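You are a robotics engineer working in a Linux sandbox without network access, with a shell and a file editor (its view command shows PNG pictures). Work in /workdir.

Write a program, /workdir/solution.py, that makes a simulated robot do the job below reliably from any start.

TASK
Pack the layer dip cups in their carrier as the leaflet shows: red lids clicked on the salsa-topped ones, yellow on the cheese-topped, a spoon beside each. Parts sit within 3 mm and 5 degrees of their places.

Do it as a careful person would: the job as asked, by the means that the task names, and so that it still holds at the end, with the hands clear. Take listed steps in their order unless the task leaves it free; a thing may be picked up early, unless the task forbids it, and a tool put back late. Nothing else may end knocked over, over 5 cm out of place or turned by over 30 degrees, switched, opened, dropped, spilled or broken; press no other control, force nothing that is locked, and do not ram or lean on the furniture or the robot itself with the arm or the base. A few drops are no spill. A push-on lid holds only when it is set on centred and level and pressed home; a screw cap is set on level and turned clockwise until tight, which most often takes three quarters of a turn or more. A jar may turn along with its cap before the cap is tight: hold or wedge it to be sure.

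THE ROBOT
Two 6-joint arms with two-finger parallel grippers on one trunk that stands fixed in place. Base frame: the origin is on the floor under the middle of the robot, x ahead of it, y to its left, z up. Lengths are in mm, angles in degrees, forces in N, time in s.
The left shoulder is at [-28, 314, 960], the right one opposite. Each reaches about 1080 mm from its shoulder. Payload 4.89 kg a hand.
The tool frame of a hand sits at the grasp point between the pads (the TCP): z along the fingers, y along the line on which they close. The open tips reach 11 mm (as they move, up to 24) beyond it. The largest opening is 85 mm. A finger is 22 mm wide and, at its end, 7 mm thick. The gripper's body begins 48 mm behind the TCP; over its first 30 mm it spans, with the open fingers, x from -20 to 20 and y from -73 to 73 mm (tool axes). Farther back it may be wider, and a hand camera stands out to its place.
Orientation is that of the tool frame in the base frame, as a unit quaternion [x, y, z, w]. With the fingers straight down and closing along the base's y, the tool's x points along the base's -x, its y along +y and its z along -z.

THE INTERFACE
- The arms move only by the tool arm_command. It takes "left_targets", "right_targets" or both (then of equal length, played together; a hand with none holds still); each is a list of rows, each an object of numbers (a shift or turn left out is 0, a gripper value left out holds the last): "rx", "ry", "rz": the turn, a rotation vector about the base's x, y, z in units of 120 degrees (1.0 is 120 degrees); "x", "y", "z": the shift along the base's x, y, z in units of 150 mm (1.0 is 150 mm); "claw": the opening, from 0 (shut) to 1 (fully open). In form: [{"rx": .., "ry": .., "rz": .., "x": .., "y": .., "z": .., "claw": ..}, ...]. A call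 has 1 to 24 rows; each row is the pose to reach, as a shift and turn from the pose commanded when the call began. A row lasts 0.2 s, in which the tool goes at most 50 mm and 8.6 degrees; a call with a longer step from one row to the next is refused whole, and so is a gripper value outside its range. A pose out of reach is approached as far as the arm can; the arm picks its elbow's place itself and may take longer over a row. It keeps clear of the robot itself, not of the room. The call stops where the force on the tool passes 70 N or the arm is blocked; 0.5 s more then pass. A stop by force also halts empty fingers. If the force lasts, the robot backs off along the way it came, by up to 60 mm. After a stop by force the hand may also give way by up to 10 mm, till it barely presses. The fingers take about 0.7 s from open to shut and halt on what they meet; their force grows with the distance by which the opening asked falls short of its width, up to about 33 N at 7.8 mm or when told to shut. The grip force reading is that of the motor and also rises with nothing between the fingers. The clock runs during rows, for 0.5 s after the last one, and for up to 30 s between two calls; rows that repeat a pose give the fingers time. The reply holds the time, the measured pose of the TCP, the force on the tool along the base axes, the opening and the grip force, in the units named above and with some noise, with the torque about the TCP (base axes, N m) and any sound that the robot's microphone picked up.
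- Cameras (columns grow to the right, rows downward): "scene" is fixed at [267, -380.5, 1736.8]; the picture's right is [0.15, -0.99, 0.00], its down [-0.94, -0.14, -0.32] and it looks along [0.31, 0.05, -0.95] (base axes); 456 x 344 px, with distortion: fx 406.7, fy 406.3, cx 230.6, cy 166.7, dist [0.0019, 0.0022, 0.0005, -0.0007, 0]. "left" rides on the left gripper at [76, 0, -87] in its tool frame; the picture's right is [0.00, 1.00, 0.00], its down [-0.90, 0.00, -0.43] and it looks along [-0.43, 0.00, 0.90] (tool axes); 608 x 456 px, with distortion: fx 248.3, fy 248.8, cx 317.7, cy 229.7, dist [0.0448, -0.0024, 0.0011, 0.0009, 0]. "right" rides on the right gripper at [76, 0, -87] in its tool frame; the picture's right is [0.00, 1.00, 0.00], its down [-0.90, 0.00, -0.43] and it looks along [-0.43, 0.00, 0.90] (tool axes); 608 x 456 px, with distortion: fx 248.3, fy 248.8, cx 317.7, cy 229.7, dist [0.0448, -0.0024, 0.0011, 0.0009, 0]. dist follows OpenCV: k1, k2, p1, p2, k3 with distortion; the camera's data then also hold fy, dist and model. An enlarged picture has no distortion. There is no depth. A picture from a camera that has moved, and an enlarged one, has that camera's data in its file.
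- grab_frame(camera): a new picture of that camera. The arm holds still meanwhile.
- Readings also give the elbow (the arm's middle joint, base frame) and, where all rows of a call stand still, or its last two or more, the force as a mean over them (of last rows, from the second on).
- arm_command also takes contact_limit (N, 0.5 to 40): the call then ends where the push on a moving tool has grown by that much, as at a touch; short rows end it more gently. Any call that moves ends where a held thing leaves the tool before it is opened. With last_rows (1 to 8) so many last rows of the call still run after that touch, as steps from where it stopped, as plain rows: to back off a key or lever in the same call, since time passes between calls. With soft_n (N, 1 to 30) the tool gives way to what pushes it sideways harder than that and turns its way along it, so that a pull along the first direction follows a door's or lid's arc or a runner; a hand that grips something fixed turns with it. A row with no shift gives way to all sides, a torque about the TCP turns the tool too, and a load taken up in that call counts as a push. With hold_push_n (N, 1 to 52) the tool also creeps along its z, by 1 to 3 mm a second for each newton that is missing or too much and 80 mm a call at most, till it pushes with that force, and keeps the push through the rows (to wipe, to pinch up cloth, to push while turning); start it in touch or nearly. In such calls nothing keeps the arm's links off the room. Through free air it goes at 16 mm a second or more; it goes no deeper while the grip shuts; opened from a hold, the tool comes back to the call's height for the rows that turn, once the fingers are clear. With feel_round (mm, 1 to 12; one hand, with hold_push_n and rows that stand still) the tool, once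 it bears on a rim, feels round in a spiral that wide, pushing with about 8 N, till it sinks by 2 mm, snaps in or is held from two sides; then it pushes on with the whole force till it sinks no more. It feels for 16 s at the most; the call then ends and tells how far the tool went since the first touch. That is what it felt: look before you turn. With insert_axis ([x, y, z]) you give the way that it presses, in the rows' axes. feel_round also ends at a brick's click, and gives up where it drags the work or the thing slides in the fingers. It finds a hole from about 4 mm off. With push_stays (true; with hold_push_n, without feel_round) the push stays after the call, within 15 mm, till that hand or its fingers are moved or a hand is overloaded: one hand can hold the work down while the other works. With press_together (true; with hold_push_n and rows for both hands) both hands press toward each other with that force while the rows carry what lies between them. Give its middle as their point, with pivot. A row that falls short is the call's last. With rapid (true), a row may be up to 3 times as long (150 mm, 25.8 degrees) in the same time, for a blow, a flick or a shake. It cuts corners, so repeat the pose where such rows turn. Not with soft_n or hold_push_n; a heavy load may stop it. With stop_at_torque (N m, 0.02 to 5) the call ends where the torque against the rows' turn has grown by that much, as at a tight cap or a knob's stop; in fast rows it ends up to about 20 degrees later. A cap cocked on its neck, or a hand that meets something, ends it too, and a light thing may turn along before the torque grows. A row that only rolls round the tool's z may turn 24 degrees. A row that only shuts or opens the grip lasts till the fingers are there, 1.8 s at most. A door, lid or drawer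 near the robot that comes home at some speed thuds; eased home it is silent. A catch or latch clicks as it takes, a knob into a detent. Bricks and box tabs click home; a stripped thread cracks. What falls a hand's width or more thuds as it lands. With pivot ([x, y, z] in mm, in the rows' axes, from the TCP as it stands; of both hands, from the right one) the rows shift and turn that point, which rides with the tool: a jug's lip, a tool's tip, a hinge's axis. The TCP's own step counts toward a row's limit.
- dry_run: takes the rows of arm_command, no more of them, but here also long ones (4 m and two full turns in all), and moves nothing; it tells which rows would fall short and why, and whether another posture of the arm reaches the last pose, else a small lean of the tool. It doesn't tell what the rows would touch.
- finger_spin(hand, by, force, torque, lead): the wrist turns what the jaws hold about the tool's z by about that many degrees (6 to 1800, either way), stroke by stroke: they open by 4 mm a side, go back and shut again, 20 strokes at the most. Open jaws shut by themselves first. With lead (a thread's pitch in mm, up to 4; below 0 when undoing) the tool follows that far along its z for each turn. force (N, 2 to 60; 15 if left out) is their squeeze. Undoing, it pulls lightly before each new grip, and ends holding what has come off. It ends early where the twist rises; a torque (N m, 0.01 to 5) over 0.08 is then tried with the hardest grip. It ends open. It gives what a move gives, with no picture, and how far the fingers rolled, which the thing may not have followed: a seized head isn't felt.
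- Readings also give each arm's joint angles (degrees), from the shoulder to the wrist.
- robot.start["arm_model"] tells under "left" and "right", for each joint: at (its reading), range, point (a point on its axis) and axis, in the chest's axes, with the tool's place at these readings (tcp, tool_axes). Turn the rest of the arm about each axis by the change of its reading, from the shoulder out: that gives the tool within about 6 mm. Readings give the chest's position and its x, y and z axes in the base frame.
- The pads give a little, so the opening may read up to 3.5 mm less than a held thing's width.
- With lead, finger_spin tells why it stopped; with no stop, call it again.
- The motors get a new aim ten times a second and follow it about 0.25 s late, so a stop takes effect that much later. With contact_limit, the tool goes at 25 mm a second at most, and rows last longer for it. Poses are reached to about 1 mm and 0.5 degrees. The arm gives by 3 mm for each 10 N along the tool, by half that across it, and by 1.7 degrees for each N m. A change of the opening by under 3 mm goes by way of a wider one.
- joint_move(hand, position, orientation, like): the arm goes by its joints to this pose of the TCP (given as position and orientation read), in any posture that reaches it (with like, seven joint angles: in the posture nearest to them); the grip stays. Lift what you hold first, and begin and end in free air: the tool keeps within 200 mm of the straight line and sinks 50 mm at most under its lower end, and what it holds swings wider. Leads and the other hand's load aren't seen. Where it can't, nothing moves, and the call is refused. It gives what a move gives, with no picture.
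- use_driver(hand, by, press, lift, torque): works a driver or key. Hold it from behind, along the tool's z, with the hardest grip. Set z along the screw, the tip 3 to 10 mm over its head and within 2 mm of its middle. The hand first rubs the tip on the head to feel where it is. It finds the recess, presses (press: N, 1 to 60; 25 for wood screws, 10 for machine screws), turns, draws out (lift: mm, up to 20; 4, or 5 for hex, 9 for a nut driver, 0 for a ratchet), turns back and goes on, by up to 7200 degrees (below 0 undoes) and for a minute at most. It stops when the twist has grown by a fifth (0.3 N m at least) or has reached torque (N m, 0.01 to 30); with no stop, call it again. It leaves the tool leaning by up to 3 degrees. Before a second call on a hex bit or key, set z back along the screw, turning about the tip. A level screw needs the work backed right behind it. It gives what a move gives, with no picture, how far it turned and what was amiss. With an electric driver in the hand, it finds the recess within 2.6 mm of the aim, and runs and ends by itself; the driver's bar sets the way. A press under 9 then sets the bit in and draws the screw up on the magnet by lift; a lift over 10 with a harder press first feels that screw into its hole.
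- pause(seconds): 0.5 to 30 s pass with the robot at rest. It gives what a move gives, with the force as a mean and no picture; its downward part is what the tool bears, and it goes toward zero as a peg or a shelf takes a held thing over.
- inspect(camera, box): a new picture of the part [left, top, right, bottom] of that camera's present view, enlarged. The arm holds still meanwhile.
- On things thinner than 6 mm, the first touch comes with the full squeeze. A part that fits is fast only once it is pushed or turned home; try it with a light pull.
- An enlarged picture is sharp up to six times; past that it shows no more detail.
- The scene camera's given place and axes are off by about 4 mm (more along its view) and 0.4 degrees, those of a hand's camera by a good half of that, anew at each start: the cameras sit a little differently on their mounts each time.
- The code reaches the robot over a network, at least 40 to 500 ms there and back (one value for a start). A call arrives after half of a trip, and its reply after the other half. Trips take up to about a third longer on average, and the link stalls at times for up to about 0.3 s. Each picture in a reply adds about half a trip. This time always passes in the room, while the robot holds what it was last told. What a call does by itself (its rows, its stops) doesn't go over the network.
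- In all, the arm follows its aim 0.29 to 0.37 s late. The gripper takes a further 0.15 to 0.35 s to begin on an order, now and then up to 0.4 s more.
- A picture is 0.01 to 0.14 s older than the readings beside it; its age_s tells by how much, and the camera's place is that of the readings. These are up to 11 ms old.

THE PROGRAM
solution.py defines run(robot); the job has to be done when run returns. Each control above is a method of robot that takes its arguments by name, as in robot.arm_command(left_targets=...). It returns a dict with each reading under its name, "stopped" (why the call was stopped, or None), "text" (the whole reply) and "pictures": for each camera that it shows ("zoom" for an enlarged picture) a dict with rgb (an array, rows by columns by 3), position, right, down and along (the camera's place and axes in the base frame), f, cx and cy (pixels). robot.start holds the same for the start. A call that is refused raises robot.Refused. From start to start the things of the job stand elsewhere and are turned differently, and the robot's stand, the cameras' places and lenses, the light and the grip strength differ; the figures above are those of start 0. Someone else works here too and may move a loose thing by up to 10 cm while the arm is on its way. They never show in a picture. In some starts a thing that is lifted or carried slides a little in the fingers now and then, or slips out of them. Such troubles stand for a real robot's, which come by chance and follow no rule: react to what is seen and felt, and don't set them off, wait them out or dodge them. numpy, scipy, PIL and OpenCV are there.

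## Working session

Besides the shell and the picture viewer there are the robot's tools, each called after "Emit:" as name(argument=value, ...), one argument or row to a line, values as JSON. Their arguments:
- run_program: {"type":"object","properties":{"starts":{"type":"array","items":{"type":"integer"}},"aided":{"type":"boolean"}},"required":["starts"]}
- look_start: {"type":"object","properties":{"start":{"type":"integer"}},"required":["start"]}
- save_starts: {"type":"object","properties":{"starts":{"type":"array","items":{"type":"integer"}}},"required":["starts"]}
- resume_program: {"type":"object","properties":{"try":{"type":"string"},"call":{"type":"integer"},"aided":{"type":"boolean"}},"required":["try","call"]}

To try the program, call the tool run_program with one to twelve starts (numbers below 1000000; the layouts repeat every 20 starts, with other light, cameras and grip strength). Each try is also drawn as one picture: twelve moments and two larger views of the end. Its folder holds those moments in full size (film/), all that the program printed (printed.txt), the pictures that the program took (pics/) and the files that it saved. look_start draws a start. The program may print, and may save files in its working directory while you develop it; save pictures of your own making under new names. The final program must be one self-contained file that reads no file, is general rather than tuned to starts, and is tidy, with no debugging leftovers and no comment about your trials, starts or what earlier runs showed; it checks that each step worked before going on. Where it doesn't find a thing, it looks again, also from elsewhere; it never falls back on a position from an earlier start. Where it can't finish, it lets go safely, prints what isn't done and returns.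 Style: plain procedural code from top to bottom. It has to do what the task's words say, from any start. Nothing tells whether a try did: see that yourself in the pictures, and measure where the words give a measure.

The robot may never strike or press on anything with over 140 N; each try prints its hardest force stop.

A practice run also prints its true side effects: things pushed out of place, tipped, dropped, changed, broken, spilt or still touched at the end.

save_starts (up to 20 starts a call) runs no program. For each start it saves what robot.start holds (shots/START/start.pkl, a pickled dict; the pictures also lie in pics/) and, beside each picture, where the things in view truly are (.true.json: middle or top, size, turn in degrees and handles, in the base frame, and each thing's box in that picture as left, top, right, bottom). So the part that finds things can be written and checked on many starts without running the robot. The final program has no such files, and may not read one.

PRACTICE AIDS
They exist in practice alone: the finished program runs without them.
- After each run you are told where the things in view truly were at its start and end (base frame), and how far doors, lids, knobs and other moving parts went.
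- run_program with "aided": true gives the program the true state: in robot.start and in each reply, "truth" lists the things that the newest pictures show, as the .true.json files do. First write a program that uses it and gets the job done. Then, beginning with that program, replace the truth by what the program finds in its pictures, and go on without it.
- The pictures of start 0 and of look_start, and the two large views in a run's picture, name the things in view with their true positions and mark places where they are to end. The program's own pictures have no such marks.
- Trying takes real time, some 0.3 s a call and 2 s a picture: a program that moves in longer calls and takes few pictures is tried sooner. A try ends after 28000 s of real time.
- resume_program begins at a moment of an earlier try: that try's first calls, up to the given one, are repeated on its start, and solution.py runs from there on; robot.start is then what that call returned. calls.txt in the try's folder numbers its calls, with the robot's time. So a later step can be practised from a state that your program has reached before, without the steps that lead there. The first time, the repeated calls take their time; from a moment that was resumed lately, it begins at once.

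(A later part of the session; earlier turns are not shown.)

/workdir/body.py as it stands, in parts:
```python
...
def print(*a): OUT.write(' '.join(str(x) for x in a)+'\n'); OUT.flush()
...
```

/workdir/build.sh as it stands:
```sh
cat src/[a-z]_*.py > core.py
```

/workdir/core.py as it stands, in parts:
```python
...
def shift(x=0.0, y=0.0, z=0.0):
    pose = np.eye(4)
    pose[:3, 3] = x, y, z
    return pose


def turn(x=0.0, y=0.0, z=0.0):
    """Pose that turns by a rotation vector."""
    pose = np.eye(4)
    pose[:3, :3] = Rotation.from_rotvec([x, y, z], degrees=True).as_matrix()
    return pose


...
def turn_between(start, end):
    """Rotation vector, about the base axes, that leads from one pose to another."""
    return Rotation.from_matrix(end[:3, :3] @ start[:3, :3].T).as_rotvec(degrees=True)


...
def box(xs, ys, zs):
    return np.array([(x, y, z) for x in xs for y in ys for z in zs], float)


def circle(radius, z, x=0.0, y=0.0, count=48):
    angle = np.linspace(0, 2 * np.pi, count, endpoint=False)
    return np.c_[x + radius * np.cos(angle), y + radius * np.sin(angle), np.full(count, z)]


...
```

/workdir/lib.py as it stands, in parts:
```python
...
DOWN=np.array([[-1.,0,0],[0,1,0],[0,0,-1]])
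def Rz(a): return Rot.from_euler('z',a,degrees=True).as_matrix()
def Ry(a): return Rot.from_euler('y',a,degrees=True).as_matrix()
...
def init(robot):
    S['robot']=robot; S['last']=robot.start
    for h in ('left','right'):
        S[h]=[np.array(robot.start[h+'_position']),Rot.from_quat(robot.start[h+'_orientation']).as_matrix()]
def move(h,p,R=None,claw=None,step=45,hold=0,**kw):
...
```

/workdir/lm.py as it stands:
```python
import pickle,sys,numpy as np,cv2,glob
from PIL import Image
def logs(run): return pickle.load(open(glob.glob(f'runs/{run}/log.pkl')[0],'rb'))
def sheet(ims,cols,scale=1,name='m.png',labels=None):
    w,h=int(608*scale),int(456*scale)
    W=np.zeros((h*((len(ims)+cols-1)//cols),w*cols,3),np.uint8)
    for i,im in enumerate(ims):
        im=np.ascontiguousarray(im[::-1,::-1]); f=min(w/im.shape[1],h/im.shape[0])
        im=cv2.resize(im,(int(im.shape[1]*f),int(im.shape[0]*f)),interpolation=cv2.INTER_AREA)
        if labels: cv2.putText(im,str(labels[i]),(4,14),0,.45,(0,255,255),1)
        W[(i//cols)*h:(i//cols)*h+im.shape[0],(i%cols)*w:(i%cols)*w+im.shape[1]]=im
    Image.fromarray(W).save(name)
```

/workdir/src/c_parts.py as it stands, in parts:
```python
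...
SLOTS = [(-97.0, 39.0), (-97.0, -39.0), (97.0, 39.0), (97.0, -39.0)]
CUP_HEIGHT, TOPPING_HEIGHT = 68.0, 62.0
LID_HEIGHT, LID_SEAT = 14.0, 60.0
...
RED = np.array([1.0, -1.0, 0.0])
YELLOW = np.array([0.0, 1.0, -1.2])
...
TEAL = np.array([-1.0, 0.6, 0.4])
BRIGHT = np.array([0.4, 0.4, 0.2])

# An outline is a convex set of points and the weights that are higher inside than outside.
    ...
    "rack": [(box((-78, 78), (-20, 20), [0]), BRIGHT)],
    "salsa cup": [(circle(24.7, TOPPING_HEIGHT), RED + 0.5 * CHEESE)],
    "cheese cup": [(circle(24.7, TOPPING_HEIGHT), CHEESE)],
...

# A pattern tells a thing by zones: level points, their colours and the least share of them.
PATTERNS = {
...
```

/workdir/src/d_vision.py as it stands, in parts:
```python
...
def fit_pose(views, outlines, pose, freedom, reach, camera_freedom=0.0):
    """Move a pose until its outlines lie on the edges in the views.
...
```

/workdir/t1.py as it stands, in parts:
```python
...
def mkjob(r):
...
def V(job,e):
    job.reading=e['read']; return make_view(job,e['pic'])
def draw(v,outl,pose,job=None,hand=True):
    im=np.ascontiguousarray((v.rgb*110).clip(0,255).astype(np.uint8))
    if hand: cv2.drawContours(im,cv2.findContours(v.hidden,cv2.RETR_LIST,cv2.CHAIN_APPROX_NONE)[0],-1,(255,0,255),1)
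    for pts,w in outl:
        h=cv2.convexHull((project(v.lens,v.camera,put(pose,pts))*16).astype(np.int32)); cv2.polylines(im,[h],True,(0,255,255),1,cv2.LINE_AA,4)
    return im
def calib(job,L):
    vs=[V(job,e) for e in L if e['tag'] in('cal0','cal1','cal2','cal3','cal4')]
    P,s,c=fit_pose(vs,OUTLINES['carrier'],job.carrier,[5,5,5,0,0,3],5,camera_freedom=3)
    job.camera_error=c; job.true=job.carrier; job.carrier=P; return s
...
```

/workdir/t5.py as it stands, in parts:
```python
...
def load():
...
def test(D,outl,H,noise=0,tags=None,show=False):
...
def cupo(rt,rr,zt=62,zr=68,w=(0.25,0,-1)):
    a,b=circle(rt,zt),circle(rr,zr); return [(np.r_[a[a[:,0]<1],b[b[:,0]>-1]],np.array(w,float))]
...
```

View /workdir/m.png

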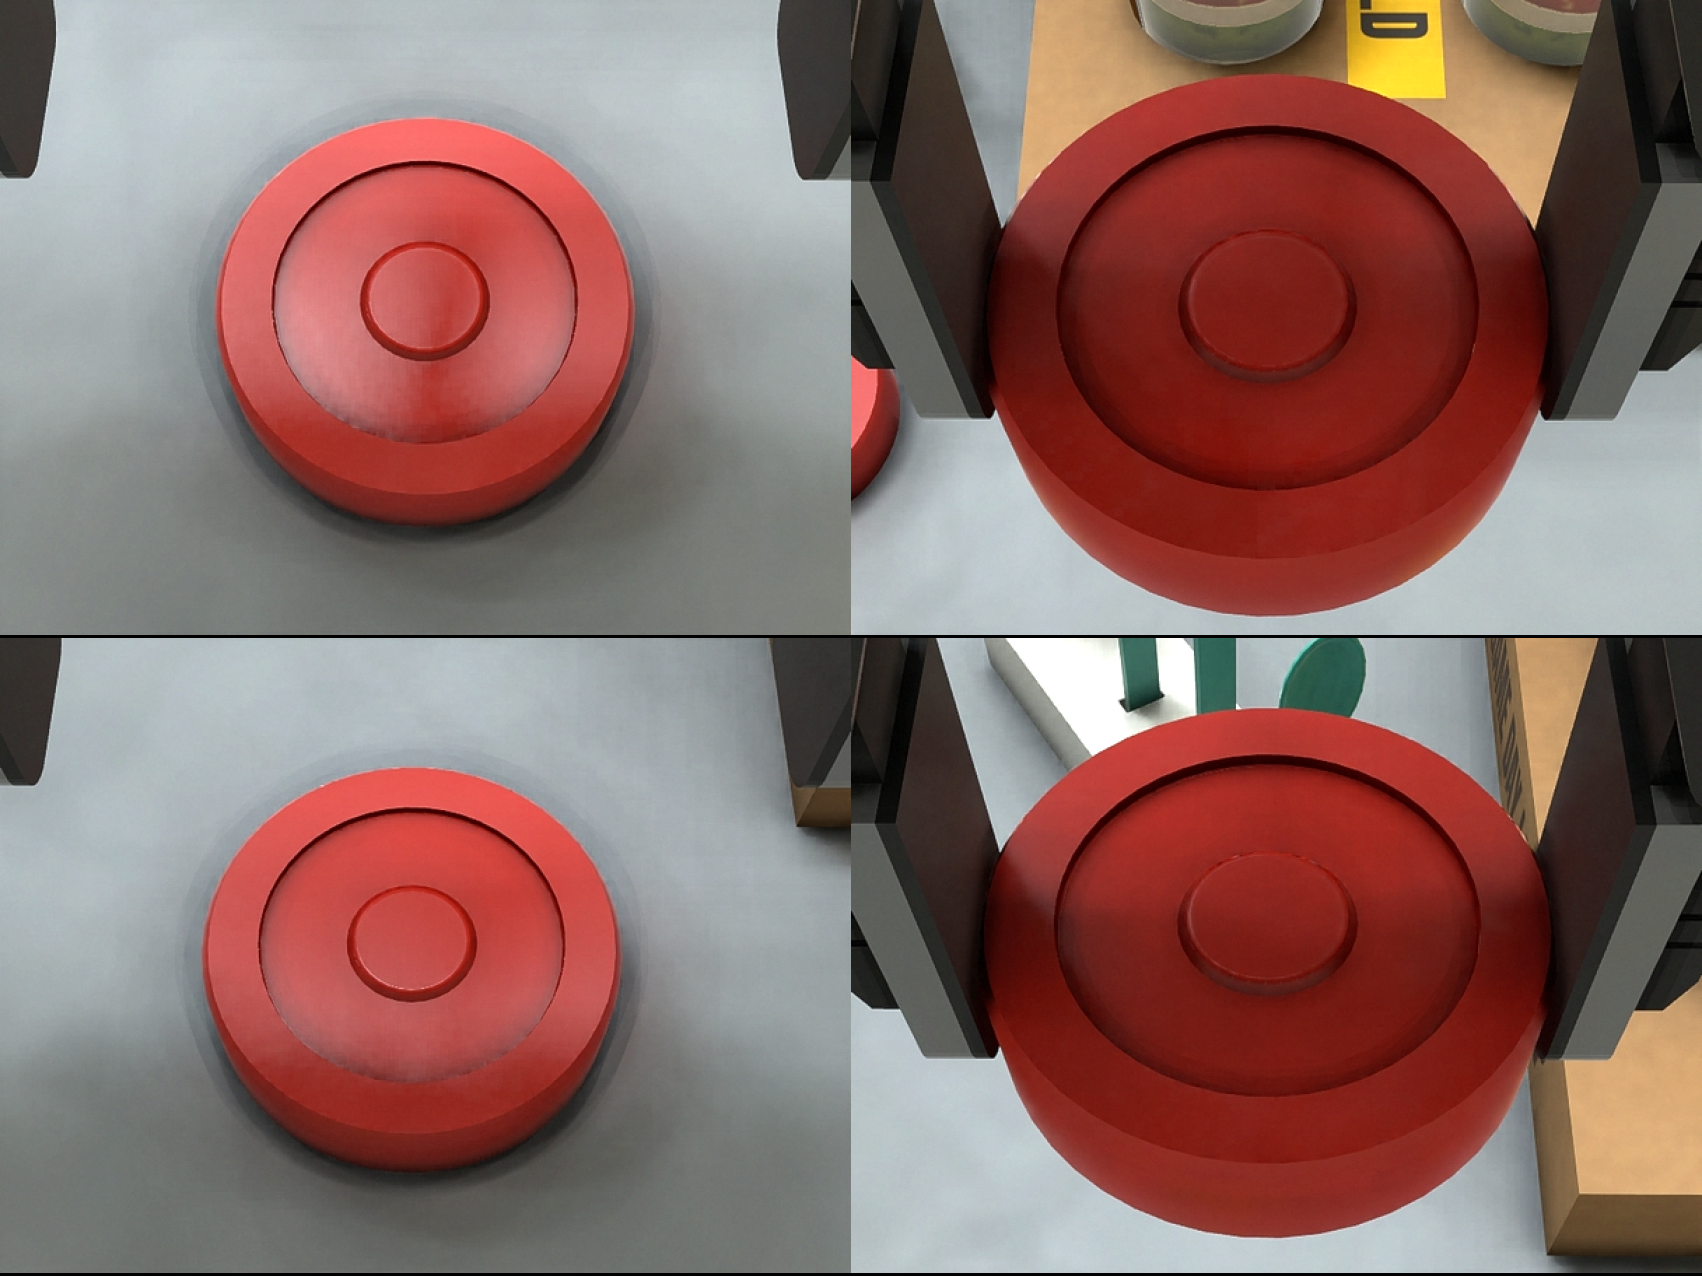

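```bash
cd /workdir && cat > t6.py <<'EOF'
from t5 import *
D=load()
for p in [(24.7,25.4,62,68),(24.9,25.5,62,68),(24.9,25.6,62.5,68),(25,25.8,62,68),(24.9,25.5,62,67)]:
    print(p); o=cupo(*p); test(D,{'salsa cup':o,'cheese cup':o},62,tags=('cup','cup grip','cup placed'))
for p in [(28.9,11.5,27.7,21),(28.9,11.5,27.7,20.6),(28.9,11.5,27.7,20.2)]:
    print(p); pts=np.r_[circle(p[0],0),circle(p[0],p[1]),circle(p[2],14)]; ring=(circle(p[3],14),-BRIGHT)
    test(D,{'red lid':[(pts,RED),(ring[0],np.array([-1.,0,0]))],'yellow lid':[(pts,YELLOW),(ring[0],np.array([-1.,0,0]))]},14,tags=('lid','lid grip','lid hover','lid placed'))
EOF
python t6.py
```

```text
(24.7, 25.4, 62, 68)
   cup         med [-0.48 -0.25  0.45  0.07  1.05  0.79] sd [0.35 0.43 0.47 0.14 0.16] minsup 0.7
   cup grip    med [-1.13 -0.28 -0.37 -0.02  1.79  0.79] sd [0.37 0.39 0.46 0.24 0.12] minsup 0.68
   cup placed  med [-0.37 -0.43  0.63  0.09  0.54  0.83] sd [0.39 0.44 0.41 0.15 0.19] minsup 0.79
(24.9, 25.5, 62, 68)
   cup         med [-0.74 -0.25 -0.13  0.08  0.85  0.79] sd [0.35 0.44 0.47 0.13 0.16] minsup 0.72
   cup grip    med [-1.43 -0.28 -0.76 -0.02  1.67  0.81] sd [0.37 0.39 0.46 0.23 0.12] minsup 0.7
   cup placed  med [-0.57 -0.43  0.1   0.06  0.27  0.82] sd [0.4  0.45 0.41 0.15 0.19] minsup 0.79
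(24.9, 25.6, 62.5, 68)
   cup         med [-1.01 -0.26 -0.8   0.09  0.45  0.8 ] sd [0.35 0.44 0.48 0.13 0.16] minsup 0.71
   cup grip    med [-1.77 -0.28 -1.39 -0.01  1.28  0.82] sd [0.37 0.39 0.47 0.23 0.12] minsup 0.71
   cup placed  med [-0.77 -0.43 -0.57  0.07 -0.14  0.82] sd [0.4  0.45 0.4  0.15 0.19] minsup 0.79
(25, 25.8, 62, 68)
   cup         med [-1.31 -0.27 -0.97  0.13  0.58  0.76] sd [0.35 0.44 0.48 0.14 0.19] minsup 0.66
   cup grip    med [-2.25 -0.29 -1.6  -0.02  1.69  0.78] sd [0.38 0.39 0.46 0.25 0.12] minsup 0.69
   cup placed  med [-0.98 -0.42 -0.51  0.11 -0.17  0.78] sd [0.4  0.45 0.38 0.15 0.18] minsup 0.75
(24.9, 25.5, 62, 67)
   cup         med [-0.97 -0.25 -0.17  0.04  0.22  0.81] sd [0.36 0.44 0.45 0.13 0.12] minsup 0.74
   cup grip    med [-1.59 -0.27 -0.53 -0.    0.82  0.86] sd [0.37 0.39 0.47 0.2  0.13] minsup 0.75
   cup placed  med [-0.89 -0.43 -0.2   0.08 -0.15  0.86] sd [0.41 0.45 0.4  0.15 0.18] minsup 0.83
(28.9, 11.5, 27.7, 21)
   lid         med [-0.07 -0.2   0.25 -0.14  0.73  1.  ] sd [0.45 0.42 0.54 0.32 0.2 ] minsup 0.99
   lid grip    med [-0.08 -0.37  0.11 -0.05  0.3   0.93] sd [0.47 0.43 0.51 0.46 0.47] minsup 0.85
   lid hover   med [-0.06 -0.33  0.04 -0.02  0.26  0.88] sd [0.5  0.46 0.62 0.53 0.43] minsup 0.26
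   lid placed  med [-0.09 -0.3  -0.1  -0.13  0.58  0.96] sd [0.48 0.46 0.5  0.39 0.48] minsup 0.77
(28.9, 11.5, 27.7, 20.6)
   lid         med [ 0.16 -0.11  0.46 -0.45  2.19  0.85] sd [0.51 0.41 0.61 0.51 1.49] minsup 0.66
   lid grip    med [ 0.13 -0.31  0.38 -0.15  1.67  0.79] sd [0.48 0.44 0.64 0.27 1.13] minsup 0.66
   lid hover   med [ 0.16 -0.33  0.15  0.06  1.52  0.73] sd [0.53 0.47 0.78 0.64 1.19] minsup 0.26
   lid placed  med [ 0.11 -0.38 -0.13  0.4   2.02  0.73] sd [0.51 0.48 0.74 0.58 0.99] minsup 0.57
(28.9, 11.5, 27.7, 20.2)
   lid         med [ 0.37 -0.16  0.26 -0.34  3.53  0.67] sd [0.45 0.41 0.62 0.58 1.85] minsup 0.58
   lid grip    med [ 0.29 -0.27  0.02 -0.23  3.06  0.58] sd [0.51 0.41 0.65 1.21 1.64] minsup 0.45
   lid hover   med [ 0.31 -0.33 -0.46 -0.02  2.51  0.57] sd [0.52 0.4  0.93 1.57 1.51] minsup 0.27
   lid placed  med [ 0.22 -0.34 -0.29  0.34  2.89  0.58] sd [0.55 0.45 0.8  0.53 1.43] minsup 0.45
```

```bash
cd /workdir && cat > t6.py <<'EOF'
from t5 import *
D=load()
for p in [(24.8,25.0,62,66.5),(24.9,25.0,62,66.5),(24.8,25.0,62,66)]:
    print(p); o=cupo(*p); test(D,{'salsa cup':o,'cheese cup':o},62,tags=('cup','cup grip','cup placed'))
o=cupo(24.85,25.0,62,66.5); test(D,{'salsa cup':o,'cheese cup':o},62,noise=4)
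for p in [(28.9,11.5,27.7,21.15)]:
    print(p); pts=np.r_[circle(p[0],0),circle(p[0],p[1]),circle(p[2],14)]; ring=(circle(p[3],14),-BRIGHT)
    test(D,{'red lid':[(pts,RED),(ring[0],np.array([-1.,0,0]))],'yellow lid':[(pts,YELLOW),(ring[0],np.array([-1.,0,0]))],'salsa cup':o,'cheese cup':o},14,noise=4,tags=('lid','lid grip','lid lifted','lid over','lid hover','lid placed'),show=True)
EOF
python t6.py
```

```text
(24.8, 25.0, 62, 66.5)
   cup         med [-0.08 -0.24  1.28 -0.01  0.14  0.85] sd [0.36 0.43 0.45 0.1  0.11] minsup 0.78
   cup grip    med [-0.21 -0.26  1.06 -0.02  0.14  0.89] sd [0.38 0.39 0.48 0.13 0.13] minsup 0.84
   cup placed  med [-0.07 -0.42  1.07  0.05  0.04  0.93] sd [0.43 0.45 0.45 0.13 0.13] minsup 0.9
(24.9, 25.0, 62, 66.5)
   cup         med [-0.18 -0.24  0.99 -0.01  0.13  0.85] sd [0.36 0.44 0.45 0.1  0.12] minsup 0.79
   cup grip    med [-0.23 -0.26  0.97 -0.02  0.06  0.89] sd [0.38 0.39 0.48 0.13 0.13] minsup 0.86
   cup placed  med [-0.12 -0.42  0.87  0.04 -0.04  0.93] sd [0.43 0.45 0.46 0.13 0.12] minsup 0.9
(24.8, 25.0, 62, 66)
   cup         med [-0.19 -0.23  1.25 -0.01 -0.18  0.86] sd [0.36 0.44 0.45 0.1  0.12] minsup 0.79
   cup grip    med [-0.25 -0.26  1.23 -0.02 -0.36  0.89] sd [0.38 0.39 0.48 0.12 0.14] minsup 0.87
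   cup placed  med [-0.19 -0.41  1.03  0.06 -0.25  0.95] sd [0.43 0.45 0.46 0.14 0.12] minsup 0.9
   cup         med [-0.11 -0.24  1.1  -0.01  0.14  0.85] sd [0.37 0.43 0.48 0.11 0.27] minsup 0.79
   cup grip    med [-0.23 -0.26  1.05 -0.02  0.11  0.89] sd [0.38 0.39 0.47 0.13 0.13] minsup 0.85
   cup lifted  med [-0.23 -0.35  0.98 -0.04  0.13  0.89] sd [0.38 0.45 0.54 0.15 0.08] minsup 0.86
   cup over    med [-0.15 -0.28  0.87  0.04 -0.    0.88] sd [0.89 0.5  0.89 0.81 0.34] minsup 0.34
   cup placed  med [-0.2  -0.46  0.83  0.06 -0.01  0.93] sd [0.53 0.45 0.81 0.36 0.53] minsup 0.9
(28.9, 11.5, 27.7, 21.15)
   lid         med [-0.2  -0.18  0.25 -0.18  0.2   0.93] sd [0.44 0.41 0.62 0.34 0.29] minsup 0.81
   lid grip    med [-0.22 -0.31 -0.09 -0.06 -0.13  0.93] sd [0.49 0.43 0.6  0.82 1.14] minsup 0.73
   lid hover   med [-0.27 -0.29 -0.17 -0.14 -0.18  0.88] sd [0.48 0.45 0.94 0.55 0.89] minsup 0.12
   lid lifted  med [-0.18 -0.28 -0.23 -0.05 -0.26  0.9 ] sd [0.43 0.38 0.67 1.04 1.22] minsup 0.72
   lid over    med [-0.25 -0.29 -0.3  -0.1  -0.38  0.86] sd [0.47 0.49 0.61 0.55 0.76] minsup 0.57
   lid placed  med [-0.24 -0.31 -0.36 -0.24  0.11  0.97] sd [0.48 0.46 0.55 0.46 0.44] minsup 0.76
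17
```

View /workdir/m.png

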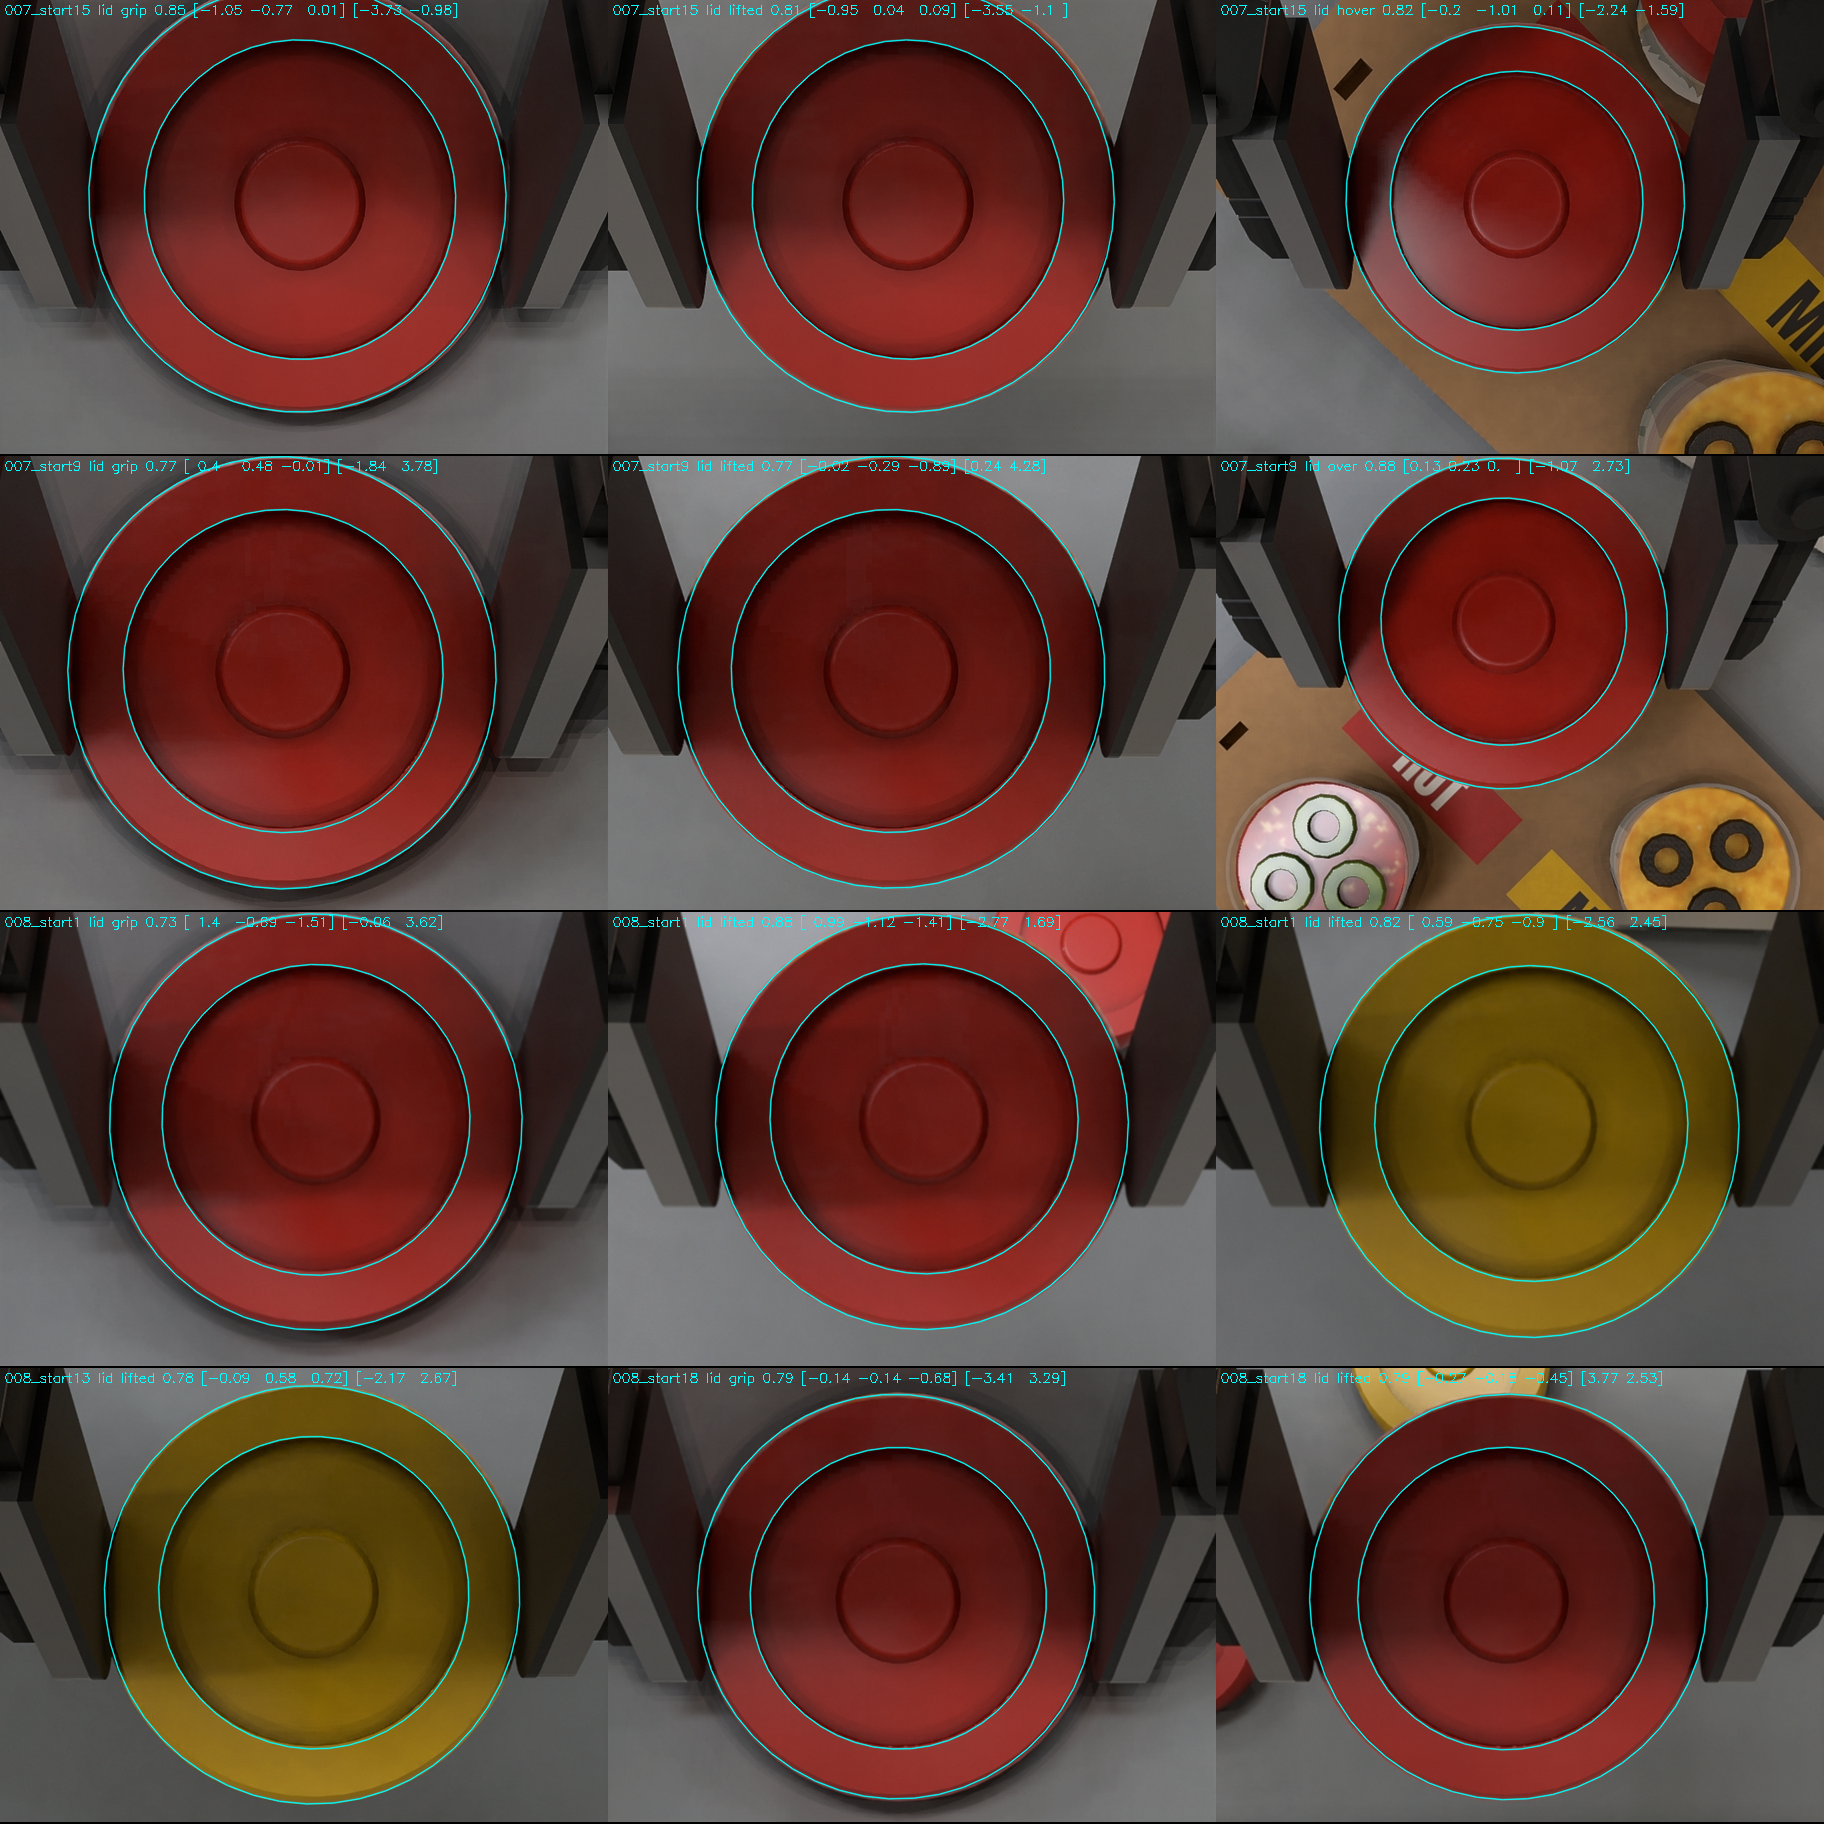

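```bash
cd /workdir && python - <<'EOF'
s=open('src/c_parts.py').read()
s=s.replace("CUP_HEIGHT, TOPPING_HEIGHT = 68.0, 62.0","CUP_HEIGHT, TOPPING_HEIGHT = 68.0, 63.0")
a=s.index('    "salsa cup": [(circle(24.7'); b=s.index('# A pattern tells')
s=s[:a]+'''    "salsa cup": [(TOPPING_EDGE, DIP)],
    "cheese cup": [(TOPPING_EDGE, DIP)],
    "red lid": [(LID_EDGE, RED), (circle(21.1, LID_HEIGHT), SHADE)],
    "yellow lid": [(LID_EDGE, YELLOW), (circle(21.1, LID_HEIGHT), SHADE)],
}

'''+s[b:]
s=s.replace('''BRIGHT = np.array([0.4, 0.4, 0.2])
''','''DIP = np.array([0.25, 0.0, -1.0])
BRIGHT = np.array([0.4, 0.4, 0.2])
SHADE = np.array([-1.0, 0.0, 0.0])

# Seen from the side of its x axis, a topping ends at its own far edge and at the near rim.
TOPPING_EDGE = np.r_[circle(24.85, TOPPING_HEIGHT)[12:37], np.roll(circle(25, 67.5), 12, 0)[:25]]
LID_EDGE = np.r_[circle(28.9, 0), circle(28.9, 11.5), circle(27.7, LID_HEIGHT)]
''')
open('src/c_parts.py','w').write(s)
EOF
sh build.sh
cat > t7.py <<'EOF'
from t1 import *
import collections
def bowl(a,b,ry=9,rz=13,zc=85):
    return np.concatenate([np.c_[np.full(24,a-(a+b)*np.sqrt(1-s*s)),ry*s*np.cos(np.arange(24)*np.pi/12),zc+rz*s*np.sin(np.arange(24)*np.pi/12)] for s in (1,.9,.7,.4,0)])
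def spo(a,b,top=74,low=20,**k): return [(box((-1.5,1.5),(-4.5,4.5),(low,top)),TEAL),(bowl(a,b,**k),TEAL)]
def load():
    D=[]
    for r in runs:
        job,L=mkjob(r); calib(job,L)
        for i,e in enumerate(L):
            if not e['tag'].startswith('spoon'): continue
            v=V(job,e); ts=[t for t in e['truth'] if t['name']=='tasting spoon']
            if not ts: continue
            t=min(ts,key=lambda t:norm(np.array(t['centre'][:2])-v.tool[:2,3]))
            if norm(np.array(t['centre'][:2])-v.tool[:2,3])>10: continue
            P0=shift(*t['centre'])@turn(z=t['yaw'])@turn(y=t['tilt'])@shift(z=-49)
            D.append((r,e['tag'],v,P0,t,job,e))
    return D
if __name__=='__main__':
    D=load(); ims=[];lab=[]
    for p in [(2.5,1.5),(3,1.5),(2.5,1),(3,1),(2,1.5),(2.5,0.5),(3,0.5),(2,2)]:
        acc=[]
        for r,tag,v,P0,t,job,e in [d for d in D if d[1]=='spoon'][::2]:
            P,s,_=fit_pose([v],spo(*p),P0,[2,2,0,2,2,0],3)
            P2,s2,_=fit_pose([v],spo(*p),P0@turn(z=180),[2,2,0,2,2,0],3)
            acc.append([s,s2,*(inv(P0)@P@shift(z=49))[:2,3],*turn_between(np.eye(4),inv(P0)@P)[:2]])
            if p==(2.5,1.5) and len(ims)<6: ims.append(draw(v,spo(*p),P)); lab.append(f'{r} {s:.2f} {s2:.2f}')
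        a=np.array(acc); print(p,a.mean(0),a.std(0),(a[:,0]-a[:,1]).min())
    sheet(ims,3,labels=lab)
EOF
python t7.py
```

```text
(2.5, 1.5) [ 0.59  0.38 -0.35  0.01 -0.12 -0.9 ] [0.12 0.07 0.52 0.47 0.31 0.34] -0.0956725755995829
(3, 1.5) [ 0.42  0.32 -0.46 -0.41  0.06 -1.31] [0.09 0.06 0.48 0.56 0.25 0.39] -0.05933263816475495
(2.5, 1) [ 0.55  0.38 -0.39  0.15 -0.24 -0.88] [0.11 0.06 0.53 0.47 0.33 0.35] -0.09038102851052493
(3, 1) [ 0.53  0.36 -0.49 -0.02 -0.17 -1.3 ] [0.11 0.07 0.51 0.47 0.31 0.42] -0.08167583580194668
(2, 1.5) [ 0.6   0.38 -0.31  0.18 -0.13 -0.4 ] [0.12 0.05 0.54 0.45 0.34 0.33] -0.11323815704088255
(2.5, 0.5) [ 0.51  0.34 -0.38  0.17 -0.28 -0.87] [0.1  0.06 0.54 0.49 0.32 0.37] -0.1278461706068199
(3, 0.5) [ 0.48  0.37 -0.52  0.11 -0.29 -1.28] [0.1  0.06 0.51 0.49 0.32 0.41] -0.11260325073274716
(2, 2) [ 0.63  0.44 -0.23  0.07 -0.08 -0.49] [0.13 0.08 0.53 0.47 0.31 0.32] -0.08231062209056285
```

View /workdir/m.png

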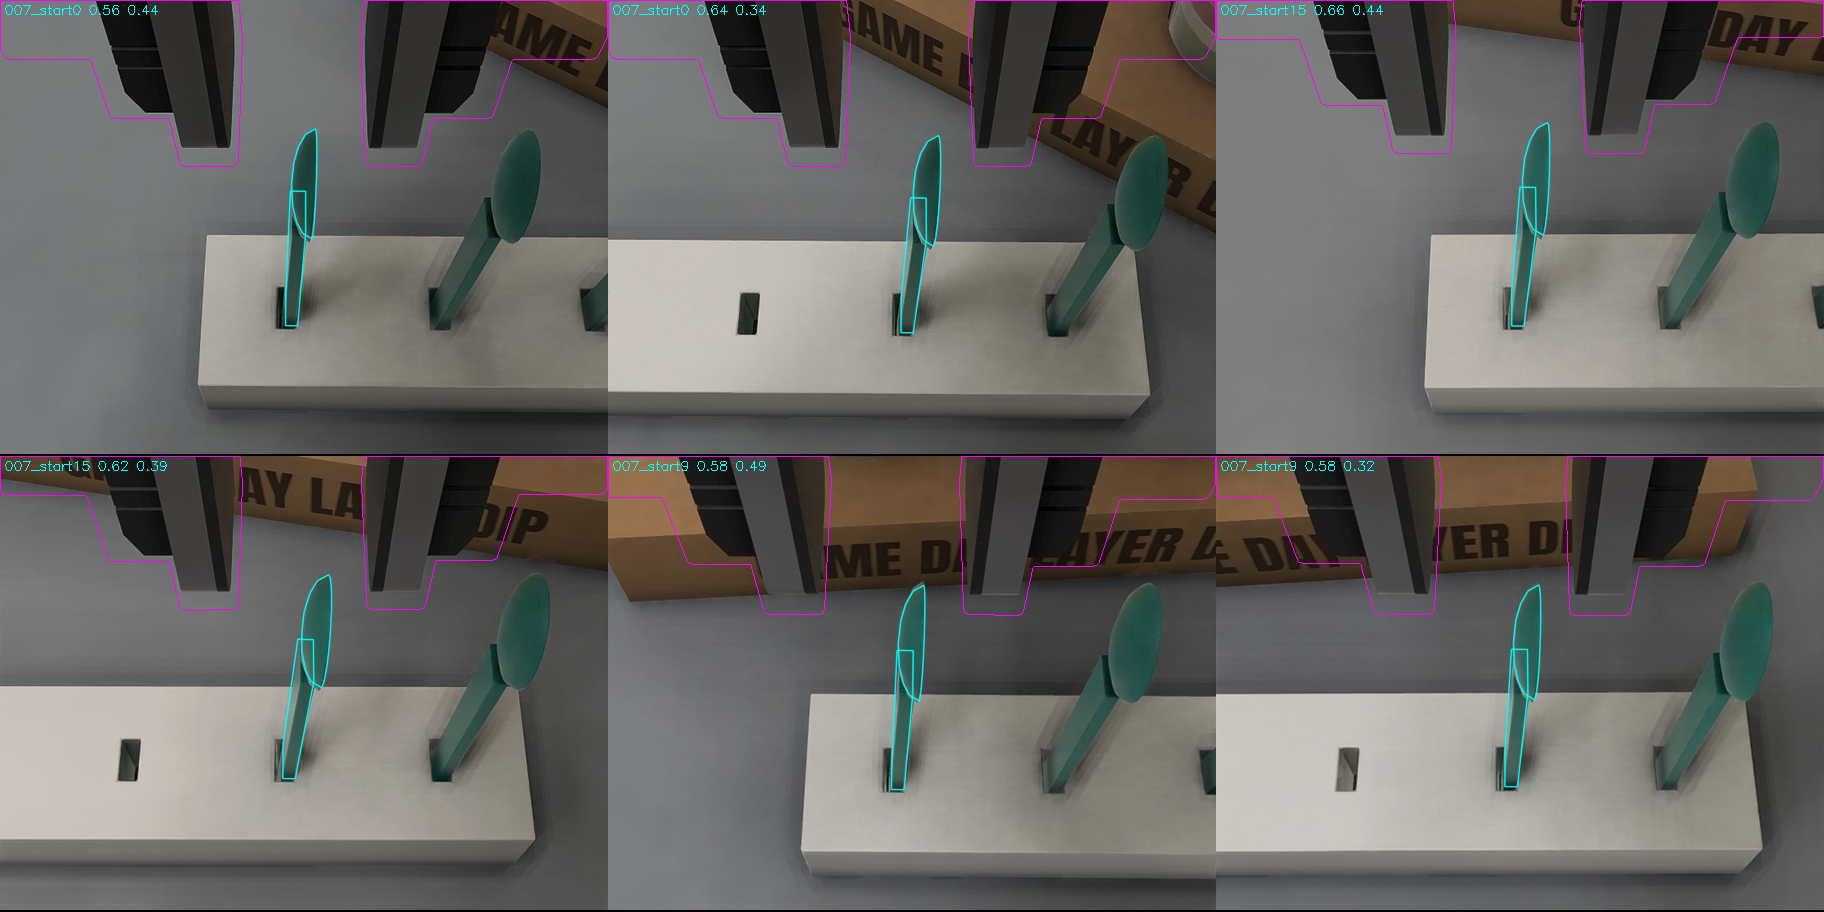

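```bash
cd /workdir && cat > t8.py <<'EOF'
from t7 import *
D=load()
def bowl2(a,b,ry=9,rz=13,zc=85,pw=2,t=0.6):
    an=np.arange(24)*np.pi/12
    return np.concatenate([np.c_[np.full(24,x),ry*s*np.cos(an),zc+rz*s*np.sin(an)] for s,x in [(1,a)]+[(s,-b+(a-t+b)*s**pw) for s in (1,.8,.6,.3,0)]])
def sp(top=74,hw=1.5,**k): return [(box((-hw,hw),(-4.5,4.5),(20,top)),TEAL),(bowl2(**k),TEAL)]
S=[d for d in D if d[1]=='spoon'][::3]+[d for d in D if d[1]=='spoon between'][::5]
def score(p,flip=False):
    acc=[]
    for r,tag,v,P0,t,job,e in S:
        P,s,_=fit_pose([v],sp(**p),P0@turn(z=180*flip),[2,2,0,2,2,0],2); acc.append(s)
    return np.array(acc)
p=dict(a=2,b=2,ry=9,rz=13,zc=85,pw=2,t=.6,top=74,hw=1.5); best=score(p).mean(); print(best)
for it in range(2):
  for k,st in dict(a=.25,b=.25,pw=.7,t=.4,rz=.5,zc=.5,ry=.4,top=1.5,hw=.1).items():
    for sg in (1,-1):
        ok=False
        while True:
            q={**p,k:p[k]+sg*st}; s=score(q).mean()
            if s>best+.002: best,p,ok=s,q,True
            else: break
        if ok: break
  print(best,p)
print(score(p)-score(p,True)); print(score(p))
ims=[]
for r,tag,v,P0,t,job,e in S[-6:]:
    P,s,_=fit_pose([v],sp(**p),P0,[2,2,0,2,2,0],2); ims.append(draw(v,sp(**p),P,hand=False)[150:400,150:480])
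ims=[cv2.resize(i,None,fx=2,fy=2) for i in ims]
sheet(ims,3)
EOF
time python t8.py
```

```text
0.5503955723847421
0.6251647626773609 {'a': 1.75, 'b': 2, 'ry': 9.4, 'rz': 13, 'zc': 84.0, 'pw': 2, 't': 0.6, 'top': 74, 'hw': 1.2999999999999998}
0.6397919682265119 {'a': 1.75, 'b': 2, 'ry': 9.4, 'rz': 13, 'zc': 85.0, 'pw': 2, 't': 0.6, 'top': 74, 'hw': 1.1999999999999997}
[0.16 0.29 0.35 0.34 0.35 0.1  0.31 0.34 0.18 0.49 0.35 0.   0.31 0.36 0.28 0.18 0.12 0.14 0.23 0.25 0.28 0.15 0.4  0.05 0.23 0.24]
[0.75 0.72 0.78 0.7  0.78 0.27 0.77 0.79 0.76 0.77 0.78 0.11 0.69 0.76 0.74 0.64 0.57 0.75 0.85 0.41 0.63 0.47 0.8  0.12 0.59 0.63]
real	0m51.082s
user	0m55.403s
sys	0m2.044s
```

View /workdir/m.png

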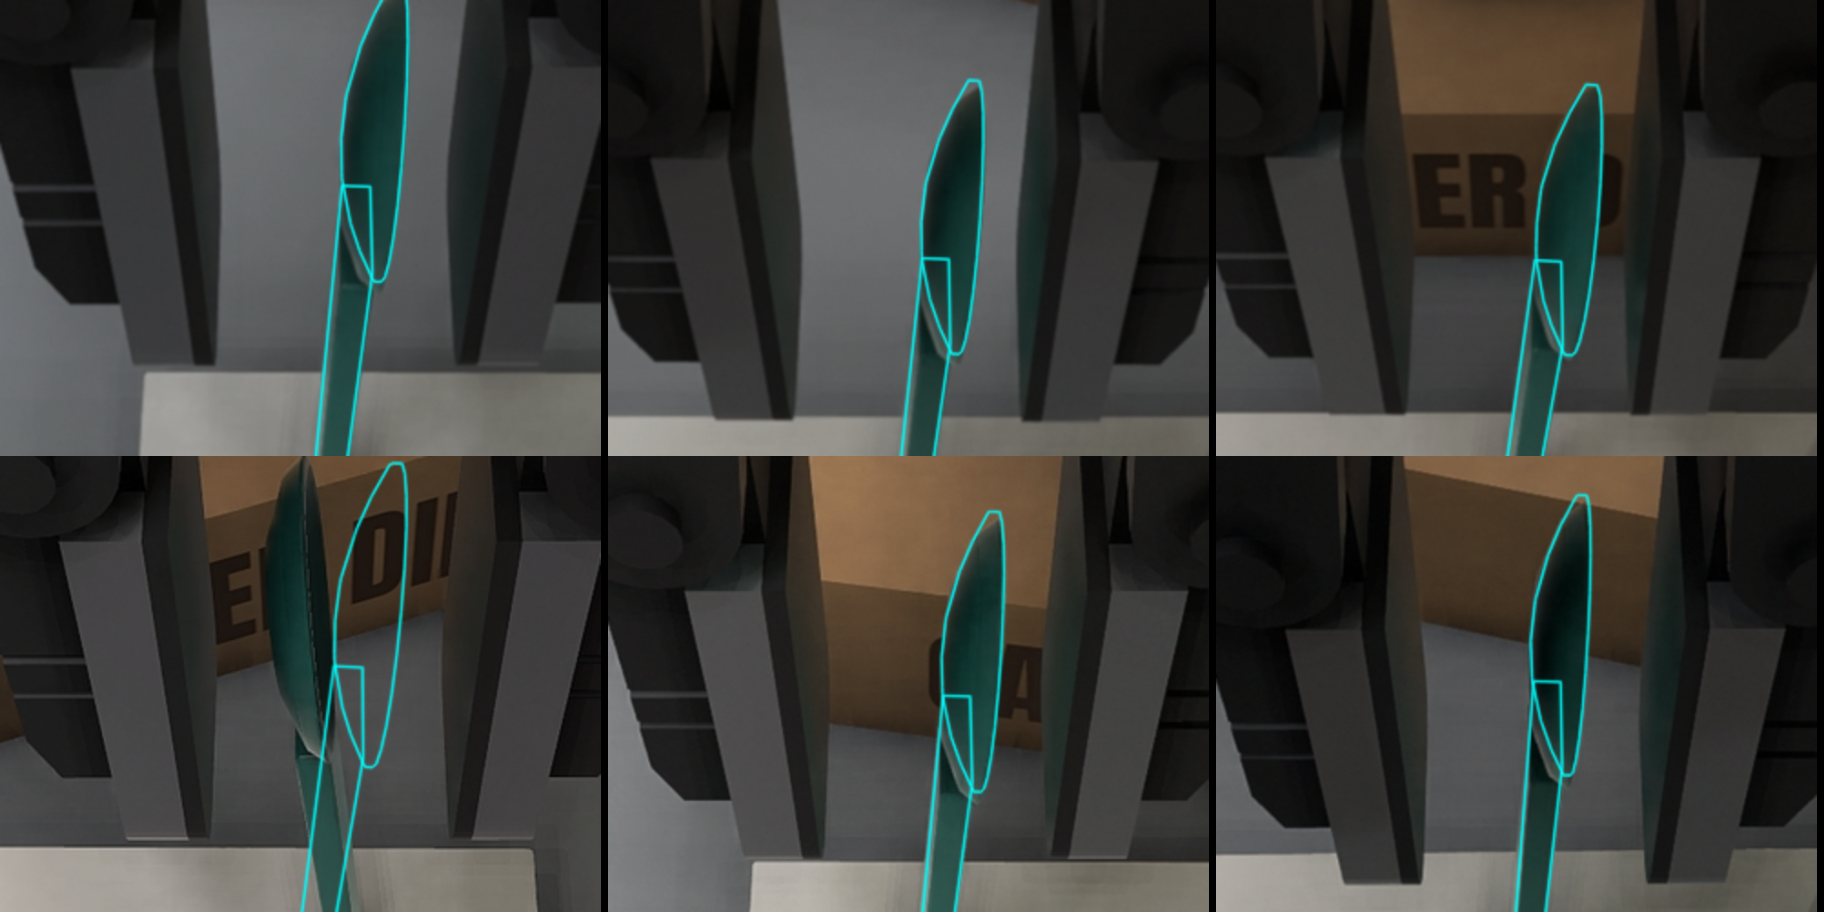

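```bash
cd /workdir && cp solution.py aided_proto.py && cat lib.py > solution.py && cat >> solution.py <<'EOF'
def run(robot):
    init(robot); f=open('out.txt','w')
    move('left',S['left'][0]+[0,0,80]); move('left',[400,330,1120])
    r=move('right',[345,-290,1290],Ry(-12)@DOWN); f.write(r['text']+'\n'); robot.grab_frame(camera='right')
    r=move('right',[345,-290,1290],Ry(-12)@DOWN,claw=0,hold=4); robot.grab_frame(camera='right')
    r=move('right',[500,-300,960],DOWN,claw=1); f.write(r['text']+'\n')
    def dry(ps):
        p0,R0=S['right']; rows=[]
        for p,yaw,t in ps:
            d=(np.array(p)-p0)/150; rv=Rot.from_matrix(Rz(yaw)@Ry(t)@DOWN@R0.T).as_rotvec(degrees=True)/120
            rows.append(dict(zip(('x','y','z','rx','ry','rz'),map(float,[*d,*rv]))))
        try: r=robot.dry_run(right_targets=rows)
        except robot.Refused as e: r=dict(text='REFUSED '+str(e))
        f.write(f"{ps} -> { {k:v for k,v in r.items()} }\n")
    dry([([600,-300,800],0,0)])
    for x,y,z in [(229,-364,762),(260,-364,762),(280,-364,762),(259,-310,832),(240,-310,832),(260,-200,832),(200,-200,832),(280,-420,832)]:
        dry([([x,y,950],0,0),([x,y,z],0,0)])
    for t in (12,24): dry([([229,-364,950],0,t),([229,-364,762],0,t)])
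    for yaw in (135,160,175,-135,-160,-175):
        dry([([500,-300,960],yaw/2,0),([700,-100,950],yaw,0),([700,-100,800],yaw,0)])
        dry([([500,-300,960],yaw/2,0),([500,-550,950],yaw,0),([500,-550,800],yaw,0)])
    dry([([900,-100,950],90,0),([900,-100,762],90,0)])
    dry([([1000,-550,950],90,0),([1000,-550,762],90,0)])
EOF
```

```text
(no output)
```

Emit:
run_program(
  starts=[19],
  aided=true,
)

```text
start 19: the program ran to its end; ended at 15 s after 32 calls; force stops 0; side effects: none; picture: runs/009_start19/film.png
truly, at the start (base frame, mm): cup carrier middle [462.0, -249.0, 756.0], turned -104.0 degrees; hot dip cup middle [574.0, -50.0, 774.0], turned -87.0 degrees; tasting spoon middle [281.0, -143.0, 793.0], turned -101.0 degrees; hot dip cup middle [280.0, -9.0, 774.0], turned -32.0 degrees; tasting spoon middle [274.0, -181.0, 793.0], turned -101.0 degrees; mild dip cup middle [470.0, -53.0, 774.0], turned 41.0 degrees; tasting spoon middle [266.0, -218.0, 793.0], turned -101.0 degrees; mild dip cup middle [369.0, -35.0, 774.0], turned 68.0 degrees; tasting spoon middle [259.0, -255.0, 793.0], turned -101.0 degrees; red cup lid middle [466.0, -427.0, 747.0], turned 87.0 degrees; red cup lid middle [354.0, -449.0, 747.0], turned -111.0 degrees; yellow cup lid middle [229.0, -364.0, 747.0], turned 10.0 degrees; yellow cup lid middle [490.0, -505.0, 747.0], turned 174.0 degrees; auger middle [465.0, 45.0, 839.0], turned -90.0 degrees; fountain tower middle [560.0, 90.0, 824.0], turned -90.0 degrees; auger rest middle [465.0, 45.0, 754.0], turned -90.0 degrees
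truly, at the end (base frame, mm): cup carrier middle [462.0, -249.0, 756.0], turned -104.0 degrees; hot dip cup middle [574.0, -50.0, 774.0], turned -87.0 degrees; tasting spoon middle [281.0, -143.0, 793.0], turned -101.0 degrees; hot dip cup middle [280.0, -9.0, 774.0], turned -32.0 degrees; tasting spoon middle [274.0, -181.0, 793.0], turned -101.0 degrees; mild dip cup middle [470.0, -53.0, 774.0], turned 41.0 degrees; tasting spoon middle [266.0, -218.0, 793.0], turned -101.0 degrees; mild dip cup middle [369.0, -35.0, 774.0], turned 68.0 degrees; tasting spoon middle [259.0, -255.0, 793.0], turned -101.0 degrees; red cup lid middle [466.0, -427.0, 747.0], turned 87.0 degrees; red cup lid middle [354.0, -449.0, 747.0], turned -111.0 degrees; yellow cup lid middle [229.0, -364.0, 747.0], turned 10.0 degrees; yellow cup lid middle [490.0, -505.0, 747.0], turned 174.0 degrees; dip pack leaflet middle [738.0, -329.0, 873.0], turned -83.0 degrees; spoon rest middle [270.0, -197.0, 752.0], turned -101.0 degrees; fountain base middle [453.0, 295.0, 789.0], turned -90.0 degrees
```

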